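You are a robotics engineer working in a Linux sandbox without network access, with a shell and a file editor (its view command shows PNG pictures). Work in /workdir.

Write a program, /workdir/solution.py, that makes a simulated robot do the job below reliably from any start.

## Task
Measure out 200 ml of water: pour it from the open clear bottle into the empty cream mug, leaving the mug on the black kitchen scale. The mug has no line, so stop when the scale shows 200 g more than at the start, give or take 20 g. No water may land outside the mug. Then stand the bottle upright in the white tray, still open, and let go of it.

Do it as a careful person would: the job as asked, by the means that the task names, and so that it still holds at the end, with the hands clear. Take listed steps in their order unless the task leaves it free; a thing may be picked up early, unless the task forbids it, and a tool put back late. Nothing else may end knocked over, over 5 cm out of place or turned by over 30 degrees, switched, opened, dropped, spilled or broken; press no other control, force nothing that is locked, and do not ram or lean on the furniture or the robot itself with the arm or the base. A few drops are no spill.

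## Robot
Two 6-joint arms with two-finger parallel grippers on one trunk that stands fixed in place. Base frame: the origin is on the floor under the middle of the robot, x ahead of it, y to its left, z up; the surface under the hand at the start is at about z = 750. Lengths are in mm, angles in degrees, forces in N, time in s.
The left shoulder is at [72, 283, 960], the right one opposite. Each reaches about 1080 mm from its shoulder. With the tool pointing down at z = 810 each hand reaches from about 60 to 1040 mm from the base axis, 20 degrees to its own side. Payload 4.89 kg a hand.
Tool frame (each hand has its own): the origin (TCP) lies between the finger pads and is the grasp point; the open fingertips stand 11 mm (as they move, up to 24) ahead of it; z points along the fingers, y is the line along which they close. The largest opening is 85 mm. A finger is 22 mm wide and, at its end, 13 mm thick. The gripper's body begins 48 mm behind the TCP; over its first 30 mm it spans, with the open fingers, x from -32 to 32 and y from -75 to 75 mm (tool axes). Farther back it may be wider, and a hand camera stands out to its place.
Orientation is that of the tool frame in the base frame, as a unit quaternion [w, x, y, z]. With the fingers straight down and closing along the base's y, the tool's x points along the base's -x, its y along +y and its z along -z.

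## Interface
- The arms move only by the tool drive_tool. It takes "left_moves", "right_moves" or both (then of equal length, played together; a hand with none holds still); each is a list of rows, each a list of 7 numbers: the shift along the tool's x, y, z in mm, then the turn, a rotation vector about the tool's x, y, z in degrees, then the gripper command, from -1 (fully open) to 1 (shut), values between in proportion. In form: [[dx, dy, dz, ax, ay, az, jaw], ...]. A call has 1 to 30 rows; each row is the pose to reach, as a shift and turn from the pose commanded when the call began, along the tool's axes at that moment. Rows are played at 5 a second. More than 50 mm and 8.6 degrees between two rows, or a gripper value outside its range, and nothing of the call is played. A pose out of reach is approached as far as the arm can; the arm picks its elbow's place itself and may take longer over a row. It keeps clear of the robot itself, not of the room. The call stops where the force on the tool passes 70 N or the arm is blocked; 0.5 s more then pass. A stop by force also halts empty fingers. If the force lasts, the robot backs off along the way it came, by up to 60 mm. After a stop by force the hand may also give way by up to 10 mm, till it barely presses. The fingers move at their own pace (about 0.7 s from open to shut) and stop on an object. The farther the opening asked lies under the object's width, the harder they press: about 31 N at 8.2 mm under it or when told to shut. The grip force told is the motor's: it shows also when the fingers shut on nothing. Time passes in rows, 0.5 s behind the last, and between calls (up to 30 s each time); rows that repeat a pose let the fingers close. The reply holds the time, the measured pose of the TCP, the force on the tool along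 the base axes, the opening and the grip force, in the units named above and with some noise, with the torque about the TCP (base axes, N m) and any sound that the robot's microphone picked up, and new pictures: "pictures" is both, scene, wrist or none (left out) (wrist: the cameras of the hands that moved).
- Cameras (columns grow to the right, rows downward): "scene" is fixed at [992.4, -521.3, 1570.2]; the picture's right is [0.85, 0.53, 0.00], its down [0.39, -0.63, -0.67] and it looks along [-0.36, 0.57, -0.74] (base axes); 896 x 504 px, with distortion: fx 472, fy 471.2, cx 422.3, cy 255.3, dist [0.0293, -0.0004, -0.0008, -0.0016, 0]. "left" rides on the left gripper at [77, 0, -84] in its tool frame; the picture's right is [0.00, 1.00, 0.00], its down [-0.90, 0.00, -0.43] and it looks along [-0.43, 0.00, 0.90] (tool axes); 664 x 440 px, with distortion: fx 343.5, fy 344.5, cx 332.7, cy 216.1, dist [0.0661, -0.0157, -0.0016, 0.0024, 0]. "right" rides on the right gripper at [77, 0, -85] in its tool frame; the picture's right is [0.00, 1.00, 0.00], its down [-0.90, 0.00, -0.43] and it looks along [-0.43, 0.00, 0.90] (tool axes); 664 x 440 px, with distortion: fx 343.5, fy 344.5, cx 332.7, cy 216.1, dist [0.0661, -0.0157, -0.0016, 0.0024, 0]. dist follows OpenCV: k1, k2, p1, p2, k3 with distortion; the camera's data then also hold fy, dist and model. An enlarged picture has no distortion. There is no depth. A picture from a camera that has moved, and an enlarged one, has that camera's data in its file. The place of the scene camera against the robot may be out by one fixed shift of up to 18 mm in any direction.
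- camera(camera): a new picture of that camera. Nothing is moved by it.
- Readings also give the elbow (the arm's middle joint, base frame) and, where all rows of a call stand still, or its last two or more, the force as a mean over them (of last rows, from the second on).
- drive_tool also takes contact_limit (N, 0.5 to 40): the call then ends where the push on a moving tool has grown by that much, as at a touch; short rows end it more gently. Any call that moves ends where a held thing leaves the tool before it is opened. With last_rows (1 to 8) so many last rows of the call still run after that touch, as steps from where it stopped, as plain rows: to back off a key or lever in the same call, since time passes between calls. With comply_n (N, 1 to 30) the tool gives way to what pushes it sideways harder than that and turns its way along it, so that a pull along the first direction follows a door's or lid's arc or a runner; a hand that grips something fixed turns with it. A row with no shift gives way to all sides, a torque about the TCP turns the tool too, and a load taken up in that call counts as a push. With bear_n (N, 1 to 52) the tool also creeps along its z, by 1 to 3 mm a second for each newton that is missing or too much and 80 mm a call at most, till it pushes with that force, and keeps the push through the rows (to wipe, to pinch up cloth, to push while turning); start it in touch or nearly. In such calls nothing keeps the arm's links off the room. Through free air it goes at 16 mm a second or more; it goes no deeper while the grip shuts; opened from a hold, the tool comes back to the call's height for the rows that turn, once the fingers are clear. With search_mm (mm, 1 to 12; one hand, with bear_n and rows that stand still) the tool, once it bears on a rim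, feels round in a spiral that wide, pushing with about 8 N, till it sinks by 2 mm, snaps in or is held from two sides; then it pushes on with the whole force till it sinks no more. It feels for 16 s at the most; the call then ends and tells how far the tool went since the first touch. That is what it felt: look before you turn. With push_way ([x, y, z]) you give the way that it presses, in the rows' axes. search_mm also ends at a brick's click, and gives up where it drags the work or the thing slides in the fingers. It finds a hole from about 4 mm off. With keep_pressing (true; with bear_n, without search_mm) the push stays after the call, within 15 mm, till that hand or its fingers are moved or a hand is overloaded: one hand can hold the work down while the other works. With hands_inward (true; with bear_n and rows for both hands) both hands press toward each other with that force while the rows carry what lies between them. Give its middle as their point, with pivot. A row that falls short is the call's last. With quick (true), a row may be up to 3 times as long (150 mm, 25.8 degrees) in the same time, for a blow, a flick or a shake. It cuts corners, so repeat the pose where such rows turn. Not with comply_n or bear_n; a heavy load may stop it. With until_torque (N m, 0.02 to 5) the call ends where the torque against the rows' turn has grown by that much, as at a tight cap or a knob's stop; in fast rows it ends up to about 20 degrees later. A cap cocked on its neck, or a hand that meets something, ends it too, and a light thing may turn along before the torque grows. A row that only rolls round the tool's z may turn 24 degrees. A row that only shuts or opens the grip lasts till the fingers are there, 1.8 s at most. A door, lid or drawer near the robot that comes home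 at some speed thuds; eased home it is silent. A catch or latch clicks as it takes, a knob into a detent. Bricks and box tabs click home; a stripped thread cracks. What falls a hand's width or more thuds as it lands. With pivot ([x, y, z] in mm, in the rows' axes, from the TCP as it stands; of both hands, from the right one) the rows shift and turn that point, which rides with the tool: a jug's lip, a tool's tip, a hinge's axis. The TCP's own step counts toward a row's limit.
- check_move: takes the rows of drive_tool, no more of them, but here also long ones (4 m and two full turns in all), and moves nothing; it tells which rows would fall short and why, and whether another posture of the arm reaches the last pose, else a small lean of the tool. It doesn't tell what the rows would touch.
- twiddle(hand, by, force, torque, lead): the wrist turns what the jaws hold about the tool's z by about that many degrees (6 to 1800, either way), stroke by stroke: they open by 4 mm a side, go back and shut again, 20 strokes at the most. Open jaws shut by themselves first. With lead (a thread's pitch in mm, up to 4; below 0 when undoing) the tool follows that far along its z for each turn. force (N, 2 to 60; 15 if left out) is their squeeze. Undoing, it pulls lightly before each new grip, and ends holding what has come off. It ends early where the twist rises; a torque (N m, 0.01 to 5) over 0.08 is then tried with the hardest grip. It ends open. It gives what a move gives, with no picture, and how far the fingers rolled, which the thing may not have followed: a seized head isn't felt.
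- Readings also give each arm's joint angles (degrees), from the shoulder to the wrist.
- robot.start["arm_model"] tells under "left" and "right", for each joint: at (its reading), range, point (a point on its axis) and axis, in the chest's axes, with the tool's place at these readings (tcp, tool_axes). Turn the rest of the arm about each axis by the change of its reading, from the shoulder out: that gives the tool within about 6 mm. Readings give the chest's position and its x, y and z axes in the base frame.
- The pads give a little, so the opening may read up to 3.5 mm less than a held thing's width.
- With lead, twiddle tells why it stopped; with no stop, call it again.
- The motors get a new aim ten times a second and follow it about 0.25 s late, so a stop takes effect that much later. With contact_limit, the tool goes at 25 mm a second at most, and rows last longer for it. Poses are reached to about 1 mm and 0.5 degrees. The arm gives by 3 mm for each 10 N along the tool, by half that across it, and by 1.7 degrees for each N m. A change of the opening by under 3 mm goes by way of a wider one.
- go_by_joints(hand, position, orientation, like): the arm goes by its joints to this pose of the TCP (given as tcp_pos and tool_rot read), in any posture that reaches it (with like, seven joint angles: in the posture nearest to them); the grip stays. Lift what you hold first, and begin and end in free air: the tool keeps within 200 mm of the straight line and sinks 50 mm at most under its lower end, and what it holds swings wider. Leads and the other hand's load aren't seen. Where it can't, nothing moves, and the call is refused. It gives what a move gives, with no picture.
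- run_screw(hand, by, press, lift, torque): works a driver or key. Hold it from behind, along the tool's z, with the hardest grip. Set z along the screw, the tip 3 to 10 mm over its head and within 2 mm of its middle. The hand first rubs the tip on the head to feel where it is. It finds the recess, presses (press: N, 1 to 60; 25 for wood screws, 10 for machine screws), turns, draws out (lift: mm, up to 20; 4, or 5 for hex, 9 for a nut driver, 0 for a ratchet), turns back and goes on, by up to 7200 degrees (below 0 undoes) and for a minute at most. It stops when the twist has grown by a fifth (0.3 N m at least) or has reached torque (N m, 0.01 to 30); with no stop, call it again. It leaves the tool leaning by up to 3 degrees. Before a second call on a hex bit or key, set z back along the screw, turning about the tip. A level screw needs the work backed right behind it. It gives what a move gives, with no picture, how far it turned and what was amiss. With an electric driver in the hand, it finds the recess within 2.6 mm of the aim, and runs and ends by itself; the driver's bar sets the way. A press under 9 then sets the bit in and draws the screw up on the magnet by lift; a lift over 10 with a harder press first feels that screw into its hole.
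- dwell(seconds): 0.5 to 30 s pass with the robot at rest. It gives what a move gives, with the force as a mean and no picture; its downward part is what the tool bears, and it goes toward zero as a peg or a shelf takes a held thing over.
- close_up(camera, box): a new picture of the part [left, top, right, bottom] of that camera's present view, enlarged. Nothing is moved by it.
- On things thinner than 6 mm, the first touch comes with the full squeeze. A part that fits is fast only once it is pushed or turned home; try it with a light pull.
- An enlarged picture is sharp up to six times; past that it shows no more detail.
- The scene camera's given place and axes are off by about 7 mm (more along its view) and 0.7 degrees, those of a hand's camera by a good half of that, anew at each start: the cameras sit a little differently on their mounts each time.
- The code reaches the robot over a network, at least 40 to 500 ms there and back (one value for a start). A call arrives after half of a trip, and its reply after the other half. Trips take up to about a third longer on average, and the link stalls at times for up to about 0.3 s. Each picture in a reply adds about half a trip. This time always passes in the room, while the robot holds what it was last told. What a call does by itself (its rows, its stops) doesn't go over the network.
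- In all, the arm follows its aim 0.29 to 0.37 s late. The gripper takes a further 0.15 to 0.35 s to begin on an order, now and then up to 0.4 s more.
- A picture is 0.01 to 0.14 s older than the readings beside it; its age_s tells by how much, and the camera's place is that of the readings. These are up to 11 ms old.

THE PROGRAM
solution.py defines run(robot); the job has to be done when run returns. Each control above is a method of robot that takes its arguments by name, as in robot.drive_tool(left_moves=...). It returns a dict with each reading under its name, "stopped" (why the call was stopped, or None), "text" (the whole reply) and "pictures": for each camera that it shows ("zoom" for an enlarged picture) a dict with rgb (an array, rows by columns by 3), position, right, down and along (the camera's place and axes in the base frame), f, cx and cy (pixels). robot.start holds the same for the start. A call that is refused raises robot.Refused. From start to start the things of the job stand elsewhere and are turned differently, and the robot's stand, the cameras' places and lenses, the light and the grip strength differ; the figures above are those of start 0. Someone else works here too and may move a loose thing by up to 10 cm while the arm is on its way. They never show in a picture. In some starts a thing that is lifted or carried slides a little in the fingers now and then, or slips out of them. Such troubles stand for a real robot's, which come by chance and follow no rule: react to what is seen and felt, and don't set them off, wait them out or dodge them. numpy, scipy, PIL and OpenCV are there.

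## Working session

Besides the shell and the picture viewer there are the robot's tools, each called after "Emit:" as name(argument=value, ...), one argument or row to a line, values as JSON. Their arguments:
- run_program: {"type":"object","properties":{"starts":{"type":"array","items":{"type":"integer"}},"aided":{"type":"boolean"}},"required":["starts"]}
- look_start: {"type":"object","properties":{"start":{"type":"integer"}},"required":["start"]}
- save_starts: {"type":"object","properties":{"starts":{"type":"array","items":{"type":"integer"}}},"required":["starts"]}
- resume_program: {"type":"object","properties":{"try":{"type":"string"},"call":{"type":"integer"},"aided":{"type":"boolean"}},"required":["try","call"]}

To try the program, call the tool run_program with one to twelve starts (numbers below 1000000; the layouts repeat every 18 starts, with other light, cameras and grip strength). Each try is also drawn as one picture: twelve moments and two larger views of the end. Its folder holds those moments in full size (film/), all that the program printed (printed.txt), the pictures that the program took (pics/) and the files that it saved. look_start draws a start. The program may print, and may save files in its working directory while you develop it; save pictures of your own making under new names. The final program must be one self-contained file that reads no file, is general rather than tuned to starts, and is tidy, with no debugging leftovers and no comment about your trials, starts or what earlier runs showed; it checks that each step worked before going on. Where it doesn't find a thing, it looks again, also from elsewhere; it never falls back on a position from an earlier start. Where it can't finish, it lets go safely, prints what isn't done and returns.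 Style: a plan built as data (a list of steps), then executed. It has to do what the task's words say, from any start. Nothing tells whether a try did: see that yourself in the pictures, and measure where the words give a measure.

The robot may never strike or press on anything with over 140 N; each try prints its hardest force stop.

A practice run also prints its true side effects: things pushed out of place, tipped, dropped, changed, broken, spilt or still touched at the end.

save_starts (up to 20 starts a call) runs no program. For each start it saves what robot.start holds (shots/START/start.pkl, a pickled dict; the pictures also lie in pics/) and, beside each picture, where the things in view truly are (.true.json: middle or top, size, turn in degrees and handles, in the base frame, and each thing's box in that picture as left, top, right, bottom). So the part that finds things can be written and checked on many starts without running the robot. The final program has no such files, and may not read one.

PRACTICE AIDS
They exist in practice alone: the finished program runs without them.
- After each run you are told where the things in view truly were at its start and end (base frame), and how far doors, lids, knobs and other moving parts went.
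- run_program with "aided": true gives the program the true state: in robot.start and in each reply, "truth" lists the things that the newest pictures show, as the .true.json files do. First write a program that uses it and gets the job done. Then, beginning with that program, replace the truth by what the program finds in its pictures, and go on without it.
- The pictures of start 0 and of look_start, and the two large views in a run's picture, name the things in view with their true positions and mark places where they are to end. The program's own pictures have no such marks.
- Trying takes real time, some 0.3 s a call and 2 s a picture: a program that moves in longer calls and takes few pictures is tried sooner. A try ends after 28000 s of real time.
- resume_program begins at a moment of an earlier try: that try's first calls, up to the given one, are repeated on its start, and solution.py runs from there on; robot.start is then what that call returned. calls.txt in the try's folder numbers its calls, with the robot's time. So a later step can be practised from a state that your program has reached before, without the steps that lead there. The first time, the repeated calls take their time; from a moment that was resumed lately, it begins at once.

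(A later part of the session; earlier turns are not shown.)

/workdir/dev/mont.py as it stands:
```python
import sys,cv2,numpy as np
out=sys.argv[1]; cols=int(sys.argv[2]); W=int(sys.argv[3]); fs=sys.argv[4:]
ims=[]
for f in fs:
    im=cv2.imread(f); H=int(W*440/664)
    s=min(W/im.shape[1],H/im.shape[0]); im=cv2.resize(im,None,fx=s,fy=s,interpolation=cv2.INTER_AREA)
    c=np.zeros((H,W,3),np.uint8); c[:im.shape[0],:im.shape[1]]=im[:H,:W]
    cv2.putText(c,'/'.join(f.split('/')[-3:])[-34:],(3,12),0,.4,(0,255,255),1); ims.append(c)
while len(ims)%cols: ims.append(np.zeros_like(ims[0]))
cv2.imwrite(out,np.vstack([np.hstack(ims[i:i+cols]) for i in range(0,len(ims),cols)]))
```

View /workdir/dev/end019.png

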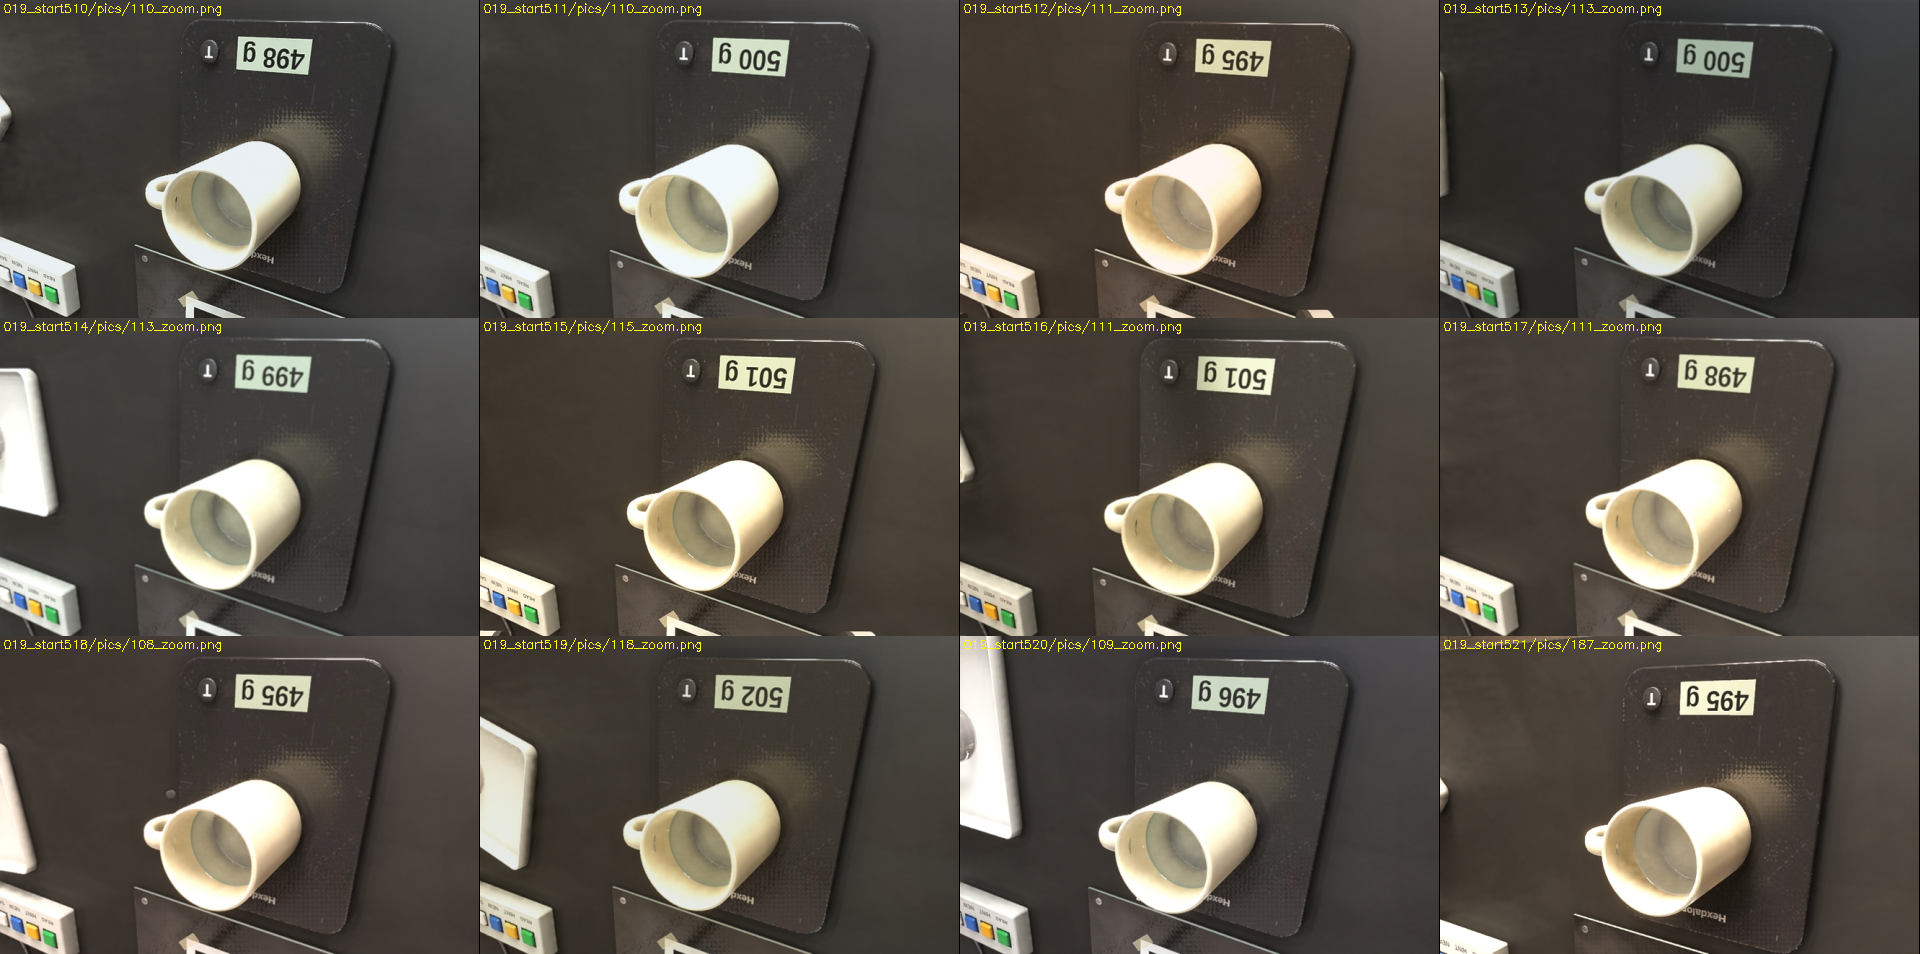

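Emit:
run_program(
  starts=[9000,27001,45002,63003,81004,99005,123457,234568,345679,456791,567892,678913],
)

```text
start 9000: the program ran to its end; ended at 142 s after 93 calls; force stops 0; side effects: none; picture: runs/020_start9000/film.png
truly, at the start (base frame, mm): water bottle middle [652.0, -17.0, 856.0], turned 79.0 degrees; mug middle [778.0, 232.0, 815.0], turned -90.0 degrees; piece tray middle [826.0, -124.0, 761.0], turned -171.0 degrees; kitchen scale tare button middle [674.0, 195.0, 769.0], slid to -0.0 (shut 0.0, open 2.0)
truly, at the end (base frame, mm): water bottle middle [826.0, -124.0, 860.0], turned 65.0 degrees; mug middle [778.0, 232.0, 815.0], turned -90.0 degrees; piece tray middle [826.0, -124.0, 761.0], turned -171.0 degrees; kitchen scale middle [760.0, 250.0, 759.0], turned -90.0 degrees; lid middle [800.0, 450.0, 756.0], turned -90.0 degrees; kitchen scale tare button middle [674.0, 195.0, 769.0], slid to -0.0 (shut 0.0, open 2.0); camera shutter middle [1023.0, 241.0, 1225.0], slid to 22.0 (shut 0.0, open 22.0); level dial middle [997.0, -190.0, 788.0], turned to 0.0 degrees (shut 0.0, open 70.0); save key middle [999.0, -146.0, 781.0], slid to -0.0 (shut 0.0, open 2.0); new key middle [999.0, -112.0, 781.0], slid to -0.0 (shut 0.0, open 2.0); top brick middle [975.0, 264.0, 787.0], turned -92.0 degrees; hint key middle [999.0, -78.0, 781.0], slid to -0.0 (shut 0.0, open 2.0); key box middle [995.0, -120.0, 765.0], turned -90.0 degrees; middle brick middle [975.0, 264.0, 777.0], turned -92.0 degrees; read key middle [999.0, -44.0, 782.0], slid to -0.0 (shut 0.0, open 2.0); lower brick middle [975.0, 264.0, 768.0], turned -92.0 degrees
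truly, parts that move: kitchen scale tare button slides from 0 (shut) to 2 (open) mm: -0 at the start, -0 to -0 on the way, -0 at the end; camera shutter slides from 0 (shut) to 22 (open) mm: 22 at the start, 22 to 22 on the way, 22 at the end; read key slides from 0 (shut) to 2 (open) mm: -0 at the start, -0 to -0 on the way, -0 at the end; hint key slides from 0 (shut) to 2 (open) mm: -0 at the start, -0 to -0 on the way, -0 at the end; new key slides from 0 (shut) to 2 (open) mm: -0 at the start, -0 to -0 on the way, -0 at the end; save key slides from 0 (shut) to 2 (open) mm: -0 at the start, -0 to -0 on the way, -0 at the end; level dial turns from 0 (shut) to 70 (open) degrees: 0 at the start, 0 to 0 on the way, 0 at the end
find the mug, the tray and the bottle: done
note what the scale shows: 300 g
take the bottle: done
pour the water into the mug: 203 g
stand the bottle in the tray: done
check the amount: 203 g

start 27001: the program ran to its end; ended at 166 s after 93 calls; force stops 0; side effects: none; picture: runs/020_start27001/film.png
truly, at the start (base frame, mm): water bottle middle [896.0, -30.0, 856.0], turned 80.0 degrees; mug middle [828.0, 232.0, 815.0], turned -90.0 degrees; piece tray middle [844.0, -279.0, 761.0], turned -97.0 degrees; kitchen scale tare button middle [724.0, 195.0, 769.0], slid to -0.0 (shut 0.0, open 2.0)
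truly, at the end (base frame, mm): water bottle middle [840.0, -264.0, 860.0], turned 77.0 degrees; mug middle [828.0, 232.0, 815.0], turned -90.0 degrees; piece tray middle [844.0, -279.0, 761.0], turned -97.0 degrees; kitchen scale middle [810.0, 250.0, 759.0], turned -90.0 degrees; kitchen scale tare button middle [724.0, 195.0, 769.0], slid to -0.0 (shut 0.0, open 2.0); camera shutter middle [1073.0, 241.0, 1225.0], slid to 22.0 (shut 0.0, open 22.0); top brick middle [1025.0, 264.0, 787.0], turned -92.0 degrees; middle brick middle [1025.0, 264.0, 777.0], turned -92.0 degrees; lower brick middle [1025.0, 264.0, 768.0], turned -92.0 degrees; block middle [1017.0, 264.0, 758.0], turned -92.0 degrees; foot brick middle [1033.0, 263.0, 758.0], turned -92.0 degrees; level dial middle [1047.0, -190.0, 788.0], turned to 0.0 degrees (shut 0.0, open 70.0); save key middle [1049.0, -146.0, 781.0], slid to -0.0 (shut 0.0, open 2.0); new key middle [1049.0, -112.0, 781.0], slid to -0.0 (shut 0.0, open 2.0); disc middle [1089.0, 260.0, 756.0], turned 60.0 degrees; key box middle [1045.0, -120.0, 765.0], turned -90.0 degrees
truly, parts that move: kitchen scale tare button slides from 0 (shut) to 2 (open) mm: -0 at the start, -0 to -0 on the way, -0 at the end; camera shutter slides from 0 (shut) to 22 (open) mm: 22 at the start, 22 to 22 on the way, 22 at the end; hint key slides from 0 (shut) to 2 (open) mm: -0 at the start, -0 to -0 on the way, -0 at the end; read key slides from 0 (shut) to 2 (open) mm: -0 at the start, -0 to -0 on the way, -0 at the end; new key slides from 0 (shut) to 2 (open) mm: -0 at the start, -0 to -0 on the way, -0 at the end; save key slides from 0 (shut) to 2 (open) mm: -0 at the start, -0 to -0 on the way, -0 at the end; level dial turns from 0 (shut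) to 70 (open) degrees: 0 at the start, 0 to 0 on the way, 0 at the end
find the mug, the tray and the bottle: done
note what the scale shows: 300 g
take the bottle: done
pour the water into the mug: 194 g
stand the bottle in the tray: done
check the amount: 194 g

start 45002: the program ran to its end; ended at 135 s after 95 calls; force stops 0; side effects: none; picture: runs/020_start45002/film.png
truly, at the start (base frame, mm): water bottle middle [760.0, 94.0, 856.0], turned 49.0 degrees; mug middle [878.0, 232.0, 815.0], turned -90.0 degrees; piece tray middle [929.0, -143.0, 761.0], turned 6.0 degrees; kitchen scale tare button middle [774.0, 195.0, 769.0], slid to -0.0 (shut 0.0, open 2.0); kitchen scale middle [860.0, 250.0, 759.0], turned -90.0 degrees; lid middle [900.0, 450.0, 756.0], turned -90.0 degrees
truly, at the end (base frame, mm): water bottle middle [927.0, -147.0, 860.0], turned 26.0 degrees; mug middle [878.0, 232.0, 815.0], turned -90.0 degrees; piece tray middle [929.0, -143.0, 761.0], turned 6.0 degrees; kitchen scale middle [860.0, 250.0, 759.0], turned -90.0 degrees; lid middle [900.0, 450.0, 756.0], turned -90.0 degrees; kitchen scale tare button middle [774.0, 195.0, 769.0], slid to -0.0 (shut 0.0, open 2.0); camera shutter middle [1123.0, 241.0, 1225.0], slid to 22.0 (shut 0.0, open 22.0); level dial middle [1097.0, -190.0, 788.0], turned to 0.0 degrees (shut 0.0, open 70.0); save key middle [1099.0, -146.0, 781.0], slid to -0.0 (shut 0.0, open 2.0); top brick middle [1075.0, 264.0, 787.0], turned -92.0 degrees; new key middle [1099.0, -112.0, 781.0], slid to -0.0 (shut 0.0, open 2.0); middle brick middle [1075.0, 264.0, 777.0], turned -92.0 degrees; hint key middle [1099.0, -78.0, 781.0], slid to -0.0 (shut 0.0, open 2.0); key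 box middle [1095.0, -120.0, 765.0], turned -90.0 degrees; lower brick middle [1075.0, 264.0, 768.0], turned -92.0 degrees; block middle [1067.0, 264.0, 758.0], turned -92.0 degrees
truly, parts that move: kitchen scale tare button slides from 0 (shut) to 2 (open) mm: -0 at the start, -0 to -0 on the way, -0 at the end; camera shutter slides from 0 (shut) to 22 (open) mm: 22 at the start, 22 to 22 on the way, 22 at the end; read key slides from 0 (shut) to 2 (open) mm: -0 at the start, -0 to -0 on the way, -0 at the end; hint key slides from 0 (shut) to 2 (open) mm: -0 at the start, -0 to -0 on the way, -0 at the end; new key slides from 0 (shut) to 2 (open) mm: -0 at the start, -0 to -0 on the way, -0 at the end; save key slides from 0 (shut) to 2 (open) mm: -0 at the start, -0 to -0 on the way, -0 at the end; level dial turns from 0 (shut) to 70 (open) degrees: 0 at the start, 0 to 0 on the way, 0 at the end
find the mug, the tray and the bottle: done
note what the scale shows: 300 g
take the bottle: done
pour the water into the mug: 196 g
stand the bottle in the tray: done
check the amount: 196 g

start 63003: the program ran to its end; ended at 122 s after 86 calls; force stops 0; side effects: none; picture: runs/020_start63003/film.png
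truly, at the start (base frame, mm): water bottle middle [828.0, 46.0, 856.0], turned 148.0 degrees; mug middle [878.0, 182.0, 815.0], turned -90.0 degrees; piece tray middle [825.0, -223.0, 761.0], turned -54.0 degrees
truly, at the end (base frame, mm): water bottle middle [826.0, -211.0, 860.0], turned 137.0 degrees; mug middle [878.0, 182.0, 815.0], turned -90.0 degrees; piece tray middle [825.0, -223.0, 761.0], turned -54.0 degrees; kitchen scale middle [860.0, 200.0, 759.0], turned -90.0 degrees; lid middle [900.0, 400.0, 756.0], turned -90.0 degrees; kitchen scale tare button middle [774.0, 145.0, 769.0], slid to -0.0 (shut 0.0, open 2.0); camera shutter middle [1123.0, 191.0, 1225.0], slid to 22.0 (shut 0.0, open 22.0); top brick middle [1075.0, 214.0, 787.0], turned -92.0 degrees; middle brick middle [1075.0, 214.0, 777.0], turned -92.0 degrees; lower brick middle [1075.0, 214.0, 768.0], turned -92.0 degrees; disc middle [1078.0, 273.0, 756.0], turned -40.0 degrees; block middle [1067.0, 214.0, 758.0], turned -92.0 degrees; foot brick middle [1083.0, 213.0, 758.0], turned -92.0 degrees; disc middle [1139.0, 210.0, 756.0], turned 60.0 degrees
truly, parts that move: kitchen scale tare button slides from 0 (shut) to 2 (open) mm: -0 at the start, -0 to -0 on the way, -0 at the end; camera shutter slides from 0 (shut) to 22 (open) mm: 22 at the start, 22 to 22 on the way, 22 at the end; read key slides from 0 (shut) to 2 (open) mm: -0 at the start, -0 to -0 on the way, -0 at the end; hint key slides from 0 (shut) to 2 (open) mm: -0 at the start, -0 to -0 on the way, -0 at the end; new key slides from 0 (shut) to 2 (open) mm: -0 at the start, -0 to -0 on the way, -0 at the end; save key slides from 0 (shut) to 2 (open) mm: -0 at the start, -0 to -0 on the way, -0 at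 the end; level dial turns from 0 (shut) to 70 (open) degrees: 0 at the start, 0 to 0 on the way, 0 at the end
find the mug, the tray and the bottle: done
note what the scale shows: 300 g
take the bottle: done
pour the water into the mug: 195 g
stand the bottle in the tray: done
check the amount: 195 g

start 81004: the program ran to its end; ended at 233 s after 136 calls; force stops 0; side effects: none; picture: runs/020_start81004/film.png
truly, at the start (base frame, mm): water bottle middle [813.0, -15.0, 856.0], turned -148.0 degrees; mug middle [878.0, 132.0, 815.0], turned -90.0 degrees; piece tray middle [867.0, -351.0, 761.0], turned -19.0 degrees; kitchen scale tare button middle [774.0, 95.0, 769.0], slid to -0.0 (shut 0.0, open 2.0)
truly, at the end (base frame, mm): water bottle middle [864.0, -352.0, 860.0], turned -160.0 degrees; mug middle [878.0, 132.0, 815.0], turned -90.0 degrees; piece tray middle [867.0, -351.0, 761.0], turned -19.0 degrees; kitchen scale middle [860.0, 150.0, 759.0], turned -90.0 degrees; kitchen scale tare button middle [774.0, 95.0, 769.0], slid to -0.0 (shut 0.0, open 2.0); camera shutter middle [1123.0, 141.0, 1225.0], slid to 22.0 (shut 0.0, open 22.0); top brick middle [1075.0, 164.0, 787.0], turned -92.0 degrees; middle brick middle [1075.0, 164.0, 777.0], turned -92.0 degrees; lower brick middle [1075.0, 164.0, 768.0], turned -92.0 degrees; block middle [1067.0, 164.0, 758.0], turned -92.0 degrees; disc middle [1078.0, 223.0, 756.0], turned -40.0 degrees; foot brick middle [1083.0, 163.0, 758.0], turned -92.0 degrees; level dial middle [1097.0, -290.0, 788.0], turned to 0.0 degrees (shut 0.0, open 70.0); disc middle [1139.0, 160.0, 756.0], turned 60.0 degrees; save key middle [1099.0, -246.0, 781.0], slid to -0.0 (shut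 0.0, open 2.0)
truly, parts that move: kitchen scale tare button slides from 0 (shut) to 2 (open) mm: -0 at the start, -0 to -0 on the way, -0 at the end; camera shutter slides from 0 (shut) to 22 (open) mm: 22 at the start, 22 to 22 on the way, 22 at the end; read key slides from 0 (shut) to 2 (open) mm: -0 at the start, -0 to -0 on the way, -0 at the end; hint key slides from 0 (shut) to 2 (open) mm: -0 at the start, -0 to -0 on the way, -0 at the end; new key slides from 0 (shut) to 2 (open) mm: -0 at the start, -0 to -0 on the way, -0 at the end; save key slides from 0 (shut) to 2 (open) mm: -0 at the start, -0 to -0 on the way, -0 at the end; level dial turns from 0 (shut) to 70 (open) degrees: 0 at the start, 0 to 0 on the way, 0 at the end
find the mug, the tray and the bottle: done
note what the scale shows: 300 g
take the bottle: the bottle has slid 28 mm in the fingers
take the bottle: the bottle has slid 20 mm in the fingers
take the bottle: done
pour the water into the mug: 199 g
stand the bottle in the tray: done
check the amount: 199 g

start 99005: the program ran to its end; ended at 133 s after 91 calls; force stops 0; side effects: none; picture: runs/020_start99005/film.png
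truly, at the start (base frame, mm): water bottle middle [765.0, -64.0, 856.0], turned 165.0 degrees; mug middle [778.0, 182.0, 815.0], turned -90.0 degrees; piece tray middle [760.0, -264.0, 761.0], turned 180.0 degrees
truly, at the end (base frame, mm): water bottle middle [764.0, -264.0, 860.0], turned 154.0 degrees; mug middle [778.0, 182.0, 815.0], turned -90.0 degrees; piece tray middle [760.0, -264.0, 761.0], turned 180.0 degrees; kitchen scale middle [760.0, 200.0, 759.0], turned -90.0 degrees; lid middle [800.0, 400.0, 756.0], turned -90.0 degrees; kitchen scale tare button middle [674.0, 145.0, 769.0], slid to -0.0 (shut 0.0, open 2.0); camera shutter middle [1023.0, 191.0, 1225.0], slid to 22.0 (shut 0.0, open 22.0); top brick middle [975.0, 214.0, 787.0], turned -92.0 degrees; middle brick middle [975.0, 214.0, 777.0], turned -92.0 degrees; lower brick middle [975.0, 214.0, 768.0], turned -92.0 degrees; block middle [967.0, 214.0, 758.0], turned -92.0 degrees; disc middle [978.0, 274.0, 756.0], turned -40.0 degrees; foot brick middle [983.0, 213.0, 758.0], turned -92.0 degrees; level dial middle [997.0, -240.0, 788.0], turned to 0.0 degrees (shut 0.0, open 70.0); save key middle [999.0, -196.0, 781.0], slid to -0.0 (shut 0.0, open 2.0); new key middle [999.0, -162.0, 781.0], slid to -0.0 (shut 0.0, open 2.0)
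truly, parts that move: camera shutter slides from 0 (shut) to 22 (open) mm: 22 at the start, 22 to 22 on the way, 22 at the end; kitchen scale tare button slides from 0 (shut) to 2 (open) mm: -0 at the start, -0 to -0 on the way, -0 at the end; read key slides from 0 (shut) to 2 (open) mm: -0 at the start, -0 to -0 on the way, -0 at the end; hint key slides from 0 (shut) to 2 (open) mm: -0 at the start, -0 to -0 on the way, -0 at the end; new key slides from 0 (shut) to 2 (open) mm: -0 at the start, -0 to -0 on the way, -0 at the end; save key slides from 0 (shut) to 2 (open) mm: -0 at the start, -0 to -0 on the way, -0 at the end; level dial turns from 0 (shut) to 70 (open) degrees: 0 at the start, 0 to 0 on the way, 0 at the end
find the mug, the tray and the bottle: done
note what the scale shows: 300 g
take the bottle: done
pour the water into the mug: 202 g
stand the bottle in the tray: done
check the amount: 202 g

start 123457: the program ran to its end; ended at 132 s after 91 calls; force stops 0; side effects: none; picture: runs/020_start123457/film.png
truly, at the start (base frame, mm): water bottle middle [764.0, -11.0, 856.0], turned -122.0 degrees; mug middle [828.0, 182.0, 815.0], turned -90.0 degrees; piece tray middle [815.0, -315.0, 761.0], turned 120.0 degrees
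truly, at the end (base frame, mm): water bottle middle [817.0, -296.0, 860.0], turned -130.0 degrees; mug middle [828.0, 182.0, 815.0], turned -90.0 degrees; piece tray middle [815.0, -315.0, 761.0], turned 120.0 degrees; kitchen scale middle [810.0, 200.0, 759.0], turned -90.0 degrees; kitchen scale tare button middle [724.0, 145.0, 769.0], slid to -0.0 (shut 0.0, open 2.0); camera shutter middle [1073.0, 191.0, 1225.0], slid to 22.0 (shut 0.0, open 22.0); top brick middle [1025.0, 214.0, 787.0], turned -92.0 degrees; middle brick middle [1025.0, 214.0, 777.0], turned -92.0 degrees; lower brick middle [1025.0, 214.0, 768.0], turned -92.0 degrees; block middle [1017.0, 214.0, 758.0], turned -92.0 degrees; disc middle [1028.0, 273.0, 756.0], turned -40.0 degrees; foot brick middle [1033.0, 213.0, 758.0], turned -92.0 degrees; level dial middle [1047.0, -240.0, 788.0], turned to 0.0 degrees (shut 0.0, open 70.0); save key middle [1049.0, -196.0, 781.0], slid to -0.0 (shut 0.0, open 2.0); disc middle [1089.0, 210.0, 756.0], turned 60.0 degrees
truly, parts that move: camera shutter slides from 0 (shut) to 22 (open) mm: 22 at the start, 22 to 22 on the way, 22 at the end; kitchen scale tare button slides from 0 (shut) to 2 (open) mm: -0 at the start, -0 to -0 on the way, -0 at the end; read key slides from 0 (shut) to 2 (open) mm: -0 at the start, -0 to -0 on the way, -0 at the end; hint key slides from 0 (shut) to 2 (open) mm: -0 at the start, -0 to -0 on the way, -0 at the end; new key slides from 0 (shut) to 2 (open) mm: -0 at the start, -0 to -0 on the way, -0 at the end; save key slides from 0 (shut) to 2 (open) mm: -0 at the start, -0 to -0 on the way, -0 at the end; level dial turns from 0 (shut) to 70 (open) degrees: 0 at the start, 0 to 0 on the way, 0 at the end
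find the mug, the tray and the bottle: done
note what the scale shows: 300 g
take the bottle: done
pour the water into the mug: 196 g
stand the bottle in the tray: done
check the amount: 196 g

start 234568: the program ran to its end; ended at 124 s after 88 calls; force stops 0; side effects: none; picture: runs/020_start234568/film.png
truly, at the start (base frame, mm): water bottle middle [848.0, -62.0, 856.0], turned -142.0 degrees; mug middle [778.0, 132.0, 815.0], turned -90.0 degrees; piece tray middle [771.0, -247.0, 761.0], turned -178.0 degrees
truly, at the end (base frame, mm): water bottle middle [764.0, -248.0, 860.0], turned -153.0 degrees; mug middle [778.0, 132.0, 815.0], turned -90.0 degrees; piece tray middle [771.0, -247.0, 761.0], turned -178.0 degrees; kitchen scale middle [760.0, 150.0, 759.0], turned -90.0 degrees; kitchen scale tare button middle [674.0, 95.0, 769.0], slid to -0.0 (shut 0.0, open 2.0); camera shutter middle [1023.0, 141.0, 1225.0], slid to 22.0 (shut 0.0, open 22.0); top brick middle [975.0, 164.0, 787.0], turned -92.0 degrees; middle brick middle [975.0, 164.0, 777.0], turned -92.0 degrees; lower brick middle [975.0, 164.0, 768.0], turned -92.0 degrees; block middle [967.0, 164.0, 758.0], turned -92.0 degrees; disc middle [978.0, 224.0, 756.0], turned -40.0 degrees; foot brick middle [983.0, 163.0, 758.0], turned -92.0 degrees; level dial middle [997.0, -290.0, 788.0], turned to 0.0 degrees (shut 0.0, open 70.0); save key middle [999.0, -246.0, 781.0], slid to -0.0 (shut 0.0, open 2.0); new key middle [999.0, -212.0, 781.0], slid to -0.0 (shut 0.0, open 2.0); key box middle [995.0, -220.0, 765.0], turned -90.0 degrees
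truly, parts that move: camera shutter slides from 0 (shut) to 22 (open) mm: 22 at the start, 22 to 22 on the way, 22 at the end; kitchen scale tare button slides from 0 (shut) to 2 (open) mm: -0 at the start, -0 to -0 on the way, -0 at the end; read key slides from 0 (shut) to 2 (open) mm: -0 at the start, -0 to -0 on the way, -0 at the end; hint key slides from 0 (shut) to 2 (open) mm: -0 at the start, -0 to -0 on the way, -0 at the end; new key slides from 0 (shut) to 2 (open) mm: -0 at the start, -0 to -0 on the way, -0 at the end; save key slides from 0 (shut) to 2 (open) mm: -0 at the start, -0 to -0 on the way, -0 at the end; level dial turns from 0 (shut) to 70 (open) degrees: 0 at the start, 0 to 0 on the way, 0 at the end
find the mug, the tray and the bottle: done
note what the scale shows: 300 g
take the bottle: done
pour the water into the mug: 197 g
stand the bottle in the tray: done
check the amount: 197 g

start 345679: the program ran to its end; ended at 147 s after 92 calls; force stops 0; side effects: none; picture: runs/020_start345679/film.png
truly, at the start (base frame, mm): water bottle middle [716.0, -37.0, 856.0], turned 81.0 degrees; mug middle [828.0, 132.0, 815.0], turned -90.0 degrees; piece tray middle [797.0, -329.0, 761.0], turned -14.0 degrees; kitchen scale tare button middle [724.0, 95.0, 769.0], slid to -0.0 (shut 0.0, open 2.0)
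truly, at the end (base frame, mm): water bottle middle [796.0, -325.0, 860.0], turned 72.0 degrees; mug middle [828.0, 132.0, 815.0], turned -90.0 degrees; piece tray middle [797.0, -329.0, 761.0], turned -14.0 degrees; kitchen scale middle [810.0, 150.0, 759.0], turned -90.0 degrees; lid middle [850.0, 350.0, 756.0], turned -90.0 degrees; kitchen scale tare button middle [724.0, 95.0, 769.0], slid to -0.0 (shut 0.0, open 2.0); camera shutter middle [1073.0, 141.0, 1225.0], slid to 22.0 (shut 0.0, open 22.0); top brick middle [1025.0, 164.0, 787.0], turned -92.0 degrees; middle brick middle [1025.0, 164.0, 777.0], turned -92.0 degrees; lower brick middle [1025.0, 164.0, 768.0], turned -92.0 degrees; disc middle [1028.0, 224.0, 756.0], turned -40.0 degrees; block middle [1017.0, 164.0, 758.0], turned -92.0 degrees; foot brick middle [1033.0, 164.0, 758.0], turned -92.0 degrees; level dial middle [1047.0, -290.0, 788.0], turned to 0.0 degrees (shut 0.0, open 70.0); disc middle [1089.0, 161.0, 756.0], turned 60.0 degrees; save key middle [1049.0, -246.0, 781.0], slid to -0.0 (shut 0.0, open 2.0)
truly, parts that move: kitchen scale tare button slides from 0 (shut) to 2 (open) mm: -0 at the start, -0 to -0 on the way, -0 at the end; camera shutter slides from 0 (shut) to 22 (open) mm: 22 at the start, 22 to 22 on the way, 22 at the end; read key slides from 0 (shut) to 2 (open) mm: -0 at the start, -0 to -0 on the way, -0 at the end; hint key slides from 0 (shut) to 2 (open) mm: -0 at the start, -0 to -0 on the way, -0 at the end; new key slides from 0 (shut) to 2 (open) mm: -0 at the start, -0 to -0 on the way, -0 at the end; save key slides from 0 (shut) to 2 (open) mm: -0 at the start, -0 to -0 on the way, -0 at the end; level dial turns from 0 (shut) to 70 (open) degrees: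 0 at the start, 0 to 0 on the way, 0 at the end
find the mug, the tray and the bottle: done
note what the scale shows: 300 g
take the bottle: done
pour the water into the mug: 197 g
stand the bottle in the tray: done
check the amount: 197 g

start 456791: the program ran to its end; ended at 178 s after 92 calls; force stops 0; side effects: none; picture: runs/020_start456791/film.png
truly, at the start (base frame, mm): water bottle middle [765.0, -64.0, 856.0], turned 165.0 degrees; mug middle [778.0, 182.0, 815.0], turned -90.0 degrees; piece tray middle [760.0, -264.0, 761.0], turned 180.0 degrees
truly, at the end (base frame, mm): water bottle middle [762.0, -257.0, 860.0], turned 154.0 degrees; mug middle [778.0, 182.0, 815.0], turned -90.0 degrees; piece tray middle [760.0, -264.0, 761.0], turned 180.0 degrees; kitchen scale middle [760.0, 200.0, 759.0], turned -90.0 degrees; lid middle [800.0, 400.0, 756.0], turned -90.0 degrees; kitchen scale tare button middle [674.0, 145.0, 769.0], slid to -0.0 (shut 0.0, open 2.0); camera shutter middle [1023.0, 191.0, 1225.0], slid to 22.0 (shut 0.0, open 22.0); top brick middle [975.0, 214.0, 787.0], turned -92.0 degrees; middle brick middle [975.0, 214.0, 777.0], turned -92.0 degrees; lower brick middle [975.0, 214.0, 768.0], turned -92.0 degrees; disc middle [978.0, 274.0, 756.0], turned -40.0 degrees; block middle [967.0, 214.0, 758.0], turned -92.0 degrees; foot brick middle [983.0, 213.0, 758.0], turned -92.0 degrees; level dial middle [997.0, -240.0, 788.0], turned to 0.0 degrees (shut 0.0, open 70.0); save key middle [999.0, -196.0, 781.0], slid to -0.0 (shut 0.0, open 2.0); new key middle [999.0, -162.0, 781.0], slid to -0.0 (shut 0.0, open 2.0)
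truly, parts that move: camera shutter slides from 0 (shut) to 22 (open) mm: 22 at the start, 22 to 22 on the way, 22 at the end; kitchen scale tare button slides from 0 (shut) to 2 (open) mm: -0 at the start, -0 to -0 on the way, -0 at the end; read key slides from 0 (shut) to 2 (open) mm: -0 at the start, -0 to -0 on the way, -0 at the end; hint key slides from 0 (shut) to 2 (open) mm: -0 at the start, -0 to -0 on the way, -0 at the end; new key slides from 0 (shut) to 2 (open) mm: -0 at the start, -0 to -0 on the way, -0 at the end; save key slides from 0 (shut) to 2 (open) mm: -0 at the start, -0 to -0 on the way, -0 at the end; level dial turns from 0 (shut) to 70 (open) degrees: 0 at the start, 0 to 0 on the way, 0 at the end
find the mug, the tray and the bottle: done
note what the scale shows: 300 g
take the bottle: done
pour the water into the mug: 202 g
stand the bottle in the tray: done
check the amount: 202 g

start 567892: the program ran to its end; ended at 124 s after 88 calls; force stops 0; side effects: none; picture: runs/020_start567892/film.png
truly, at the start (base frame, mm): water bottle middle [848.0, -62.0, 856.0], turned -142.0 degrees; mug middle [778.0, 132.0, 815.0], turned -90.0 degrees; piece tray middle [771.0, -247.0, 761.0], turned -178.0 degrees
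truly, at the end (base frame, mm): water bottle middle [770.0, -249.0, 860.0], turned -149.0 degrees; mug middle [778.0, 132.0, 815.0], turned -90.0 degrees; piece tray middle [771.0, -247.0, 761.0], turned -178.0 degrees; kitchen scale middle [760.0, 150.0, 759.0], turned -90.0 degrees; kitchen scale tare button middle [674.0, 95.0, 769.0], slid to -0.0 (shut 0.0, open 2.0); top brick middle [975.0, 164.0, 787.0], turned -92.0 degrees; middle brick middle [975.0, 164.0, 777.0], turned -92.0 degrees; lower brick middle [975.0, 164.0, 768.0], turned -92.0 degrees; block middle [967.0, 164.0, 758.0], turned -92.0 degrees; disc middle [978.0, 224.0, 756.0], turned -40.0 degrees; foot brick middle [983.0, 163.0, 758.0], turned -92.0 degrees; level dial middle [997.0, -290.0, 788.0], turned to 0.0 degrees (shut 0.0, open 70.0); save key middle [999.0, -246.0, 781.0], slid to -0.0 (shut 0.0, open 2.0); new key middle [999.0, -212.0, 781.0], slid to -0.0 (shut 0.0, open 2.0); key box middle [995.0, -220.0, 765.0], turned -90.0 degrees; hint key middle [999.0, -178.0, 781.0], slid to -0.0 (shut 0.0, open 2.0)
truly, parts that move: kitchen scale tare button slides from 0 (shut) to 2 (open) mm: -0 at the start, -0 to -0 on the way, -0 at the end; read key slides from 0 (shut) to 2 (open) mm: -0 at the start, -0 to -0 on the way, -0 at the end; hint key slides from 0 (shut) to 2 (open) mm: -0 at the start, -0 to -0 on the way, -0 at the end; new key slides from 0 (shut) to 2 (open) mm: -0 at the start, -0 to -0 on the way, -0 at the end; save key slides from 0 (shut) to 2 (open) mm: -0 at the start, -0 to -0 on the way, -0 at the end; level dial turns from 0 (shut) to 70 (open) degrees: 0 at the start, 0 to 0 on the way, 0 at the end
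find the mug, the tray and the bottle: done
note what the scale shows: 300 g
take the bottle: done
pour the water into the mug: 200 g
stand the bottle in the tray: done
check the amount: 200 g

start 678913: the program ran to its end; ended at 141 s after 93 calls; force stops 0; side effects: none; picture: runs/020_start678913/film.png
truly, at the start (base frame, mm): water bottle middle [716.0, -37.0, 856.0], turned 81.0 degrees; mug middle [828.0, 132.0, 815.0], turned -90.0 degrees; piece tray middle [797.0, -329.0, 761.0], turned -14.0 degrees; kitchen scale tare button middle [724.0, 95.0, 769.0], slid to -0.0 (shut 0.0, open 2.0); kitchen scale middle [810.0, 150.0, 759.0], turned -90.0 degrees
truly, at the end (base frame, mm): water bottle middle [793.0, -320.0, 860.0], turned 68.0 degrees; mug middle [828.0, 132.0, 815.0], turned -90.0 degrees; piece tray middle [797.0, -329.0, 761.0], turned -14.0 degrees; kitchen scale middle [810.0, 150.0, 759.0], turned -90.0 degrees; lid middle [850.0, 350.0, 756.0], turned -90.0 degrees; kitchen scale tare button middle [724.0, 95.0, 769.0], slid to -0.0 (shut 0.0, open 2.0); camera shutter middle [1073.0, 141.0, 1225.0], slid to 22.0 (shut 0.0, open 22.0); top brick middle [1025.0, 164.0, 787.0], turned -92.0 degrees; middle brick middle [1025.0, 164.0, 777.0], turned -92.0 degrees; lower brick middle [1025.0, 164.0, 768.0], turned -92.0 degrees; block middle [1017.0, 164.0, 758.0], turned -92.0 degrees; disc middle [1028.0, 223.0, 756.0], turned -40.0 degrees; foot brick middle [1033.0, 163.0, 758.0], turned -92.0 degrees; level dial middle [1047.0, -290.0, 788.0], turned to 0.0 degrees (shut 0.0, open 70.0); disc middle [1089.0, 160.0, 756.0], turned 60.0 degrees; save key middle [1049.0, -246.0, 781.0], slid to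 -0.0 (shut 0.0, open 2.0)
truly, parts that move: kitchen scale tare button slides from 0 (shut) to 2 (open) mm: -0 at the start, -0 to -0 on the way, -0 at the end; camera shutter slides from 0 (shut) to 22 (open) mm: 22 at the start, 22 to 22 on the way, 22 at the end; read key slides from 0 (shut) to 2 (open) mm: -0 at the start, -0 to -0 on the way, -0 at the end; hint key slides from 0 (shut) to 2 (open) mm: -0 at the start, -0 to -0 on the way, -0 at the end; new key slides from 0 (shut) to 2 (open) mm: -0 at the start, -0 to -0 on the way, -0 at the end; save key slides from 0 (shut) to 2 (open) mm: -0 at the start, -0 to -0 on the way, -0 at the end; level dial turns from 0 (shut) to 70 (open) degrees: 0 at the start, 0 to 0 on the way, 0 at the end
find the mug, the tray and the bottle: done
note what the scale shows: 300 g
take the bottle: done
pour the water into the mug: 201 g
stand the bottle in the tray: done
check the amount: 201 g
```

```bash
cd /workdir && fs=""; for d in runs/020_start*; do fs="$fs $(ls $d/pics/*.png | sort | tail -1)"; done; python dev/mont.py dev/end020.png 4 480 $fs; P=runs/019_start518/pics; python dev/mont.py dev/p518.png 3 640 $P/007_zoom.png $(ls $P/*zoom.png | sort | sed -n '29,31p') $(ls $P/*zoom.png | sort | tail -1) $(ls $P/*zoom.png | sort | sed -n '22p'); python - <<'E'
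import cv2,glob,numpy as np
t=[]
for d in sorted(glob.glob('runs/020_start*')):
    im=cv2.imread(d+'/film.png'); c=cv2.resize(im[600:1000,658:1262],(480,318),interpolation=cv2.INTER_AREA)
    cv2.putText(c,d[14:],(4,16),0,.6,(0,255,0),2); t.append(c)
cv2.imwrite('dev/tray020.png',np.vstack([np.hstack(t[i:i+4]) for i in range(0,12,4)]))
E
cmp solution.py runs/020_start9000/solution.py && cmp solution.py runs/019_start510/solution.py && echo same; grep -nE "open\(|truth|pickle|import |trial|debug" solution.py
```

```text
same
7:from collections import Counter, deque, namedtuple
9:import cv2
10:import numpy as np
11:from scipy.spatial.transform import Rotation
```

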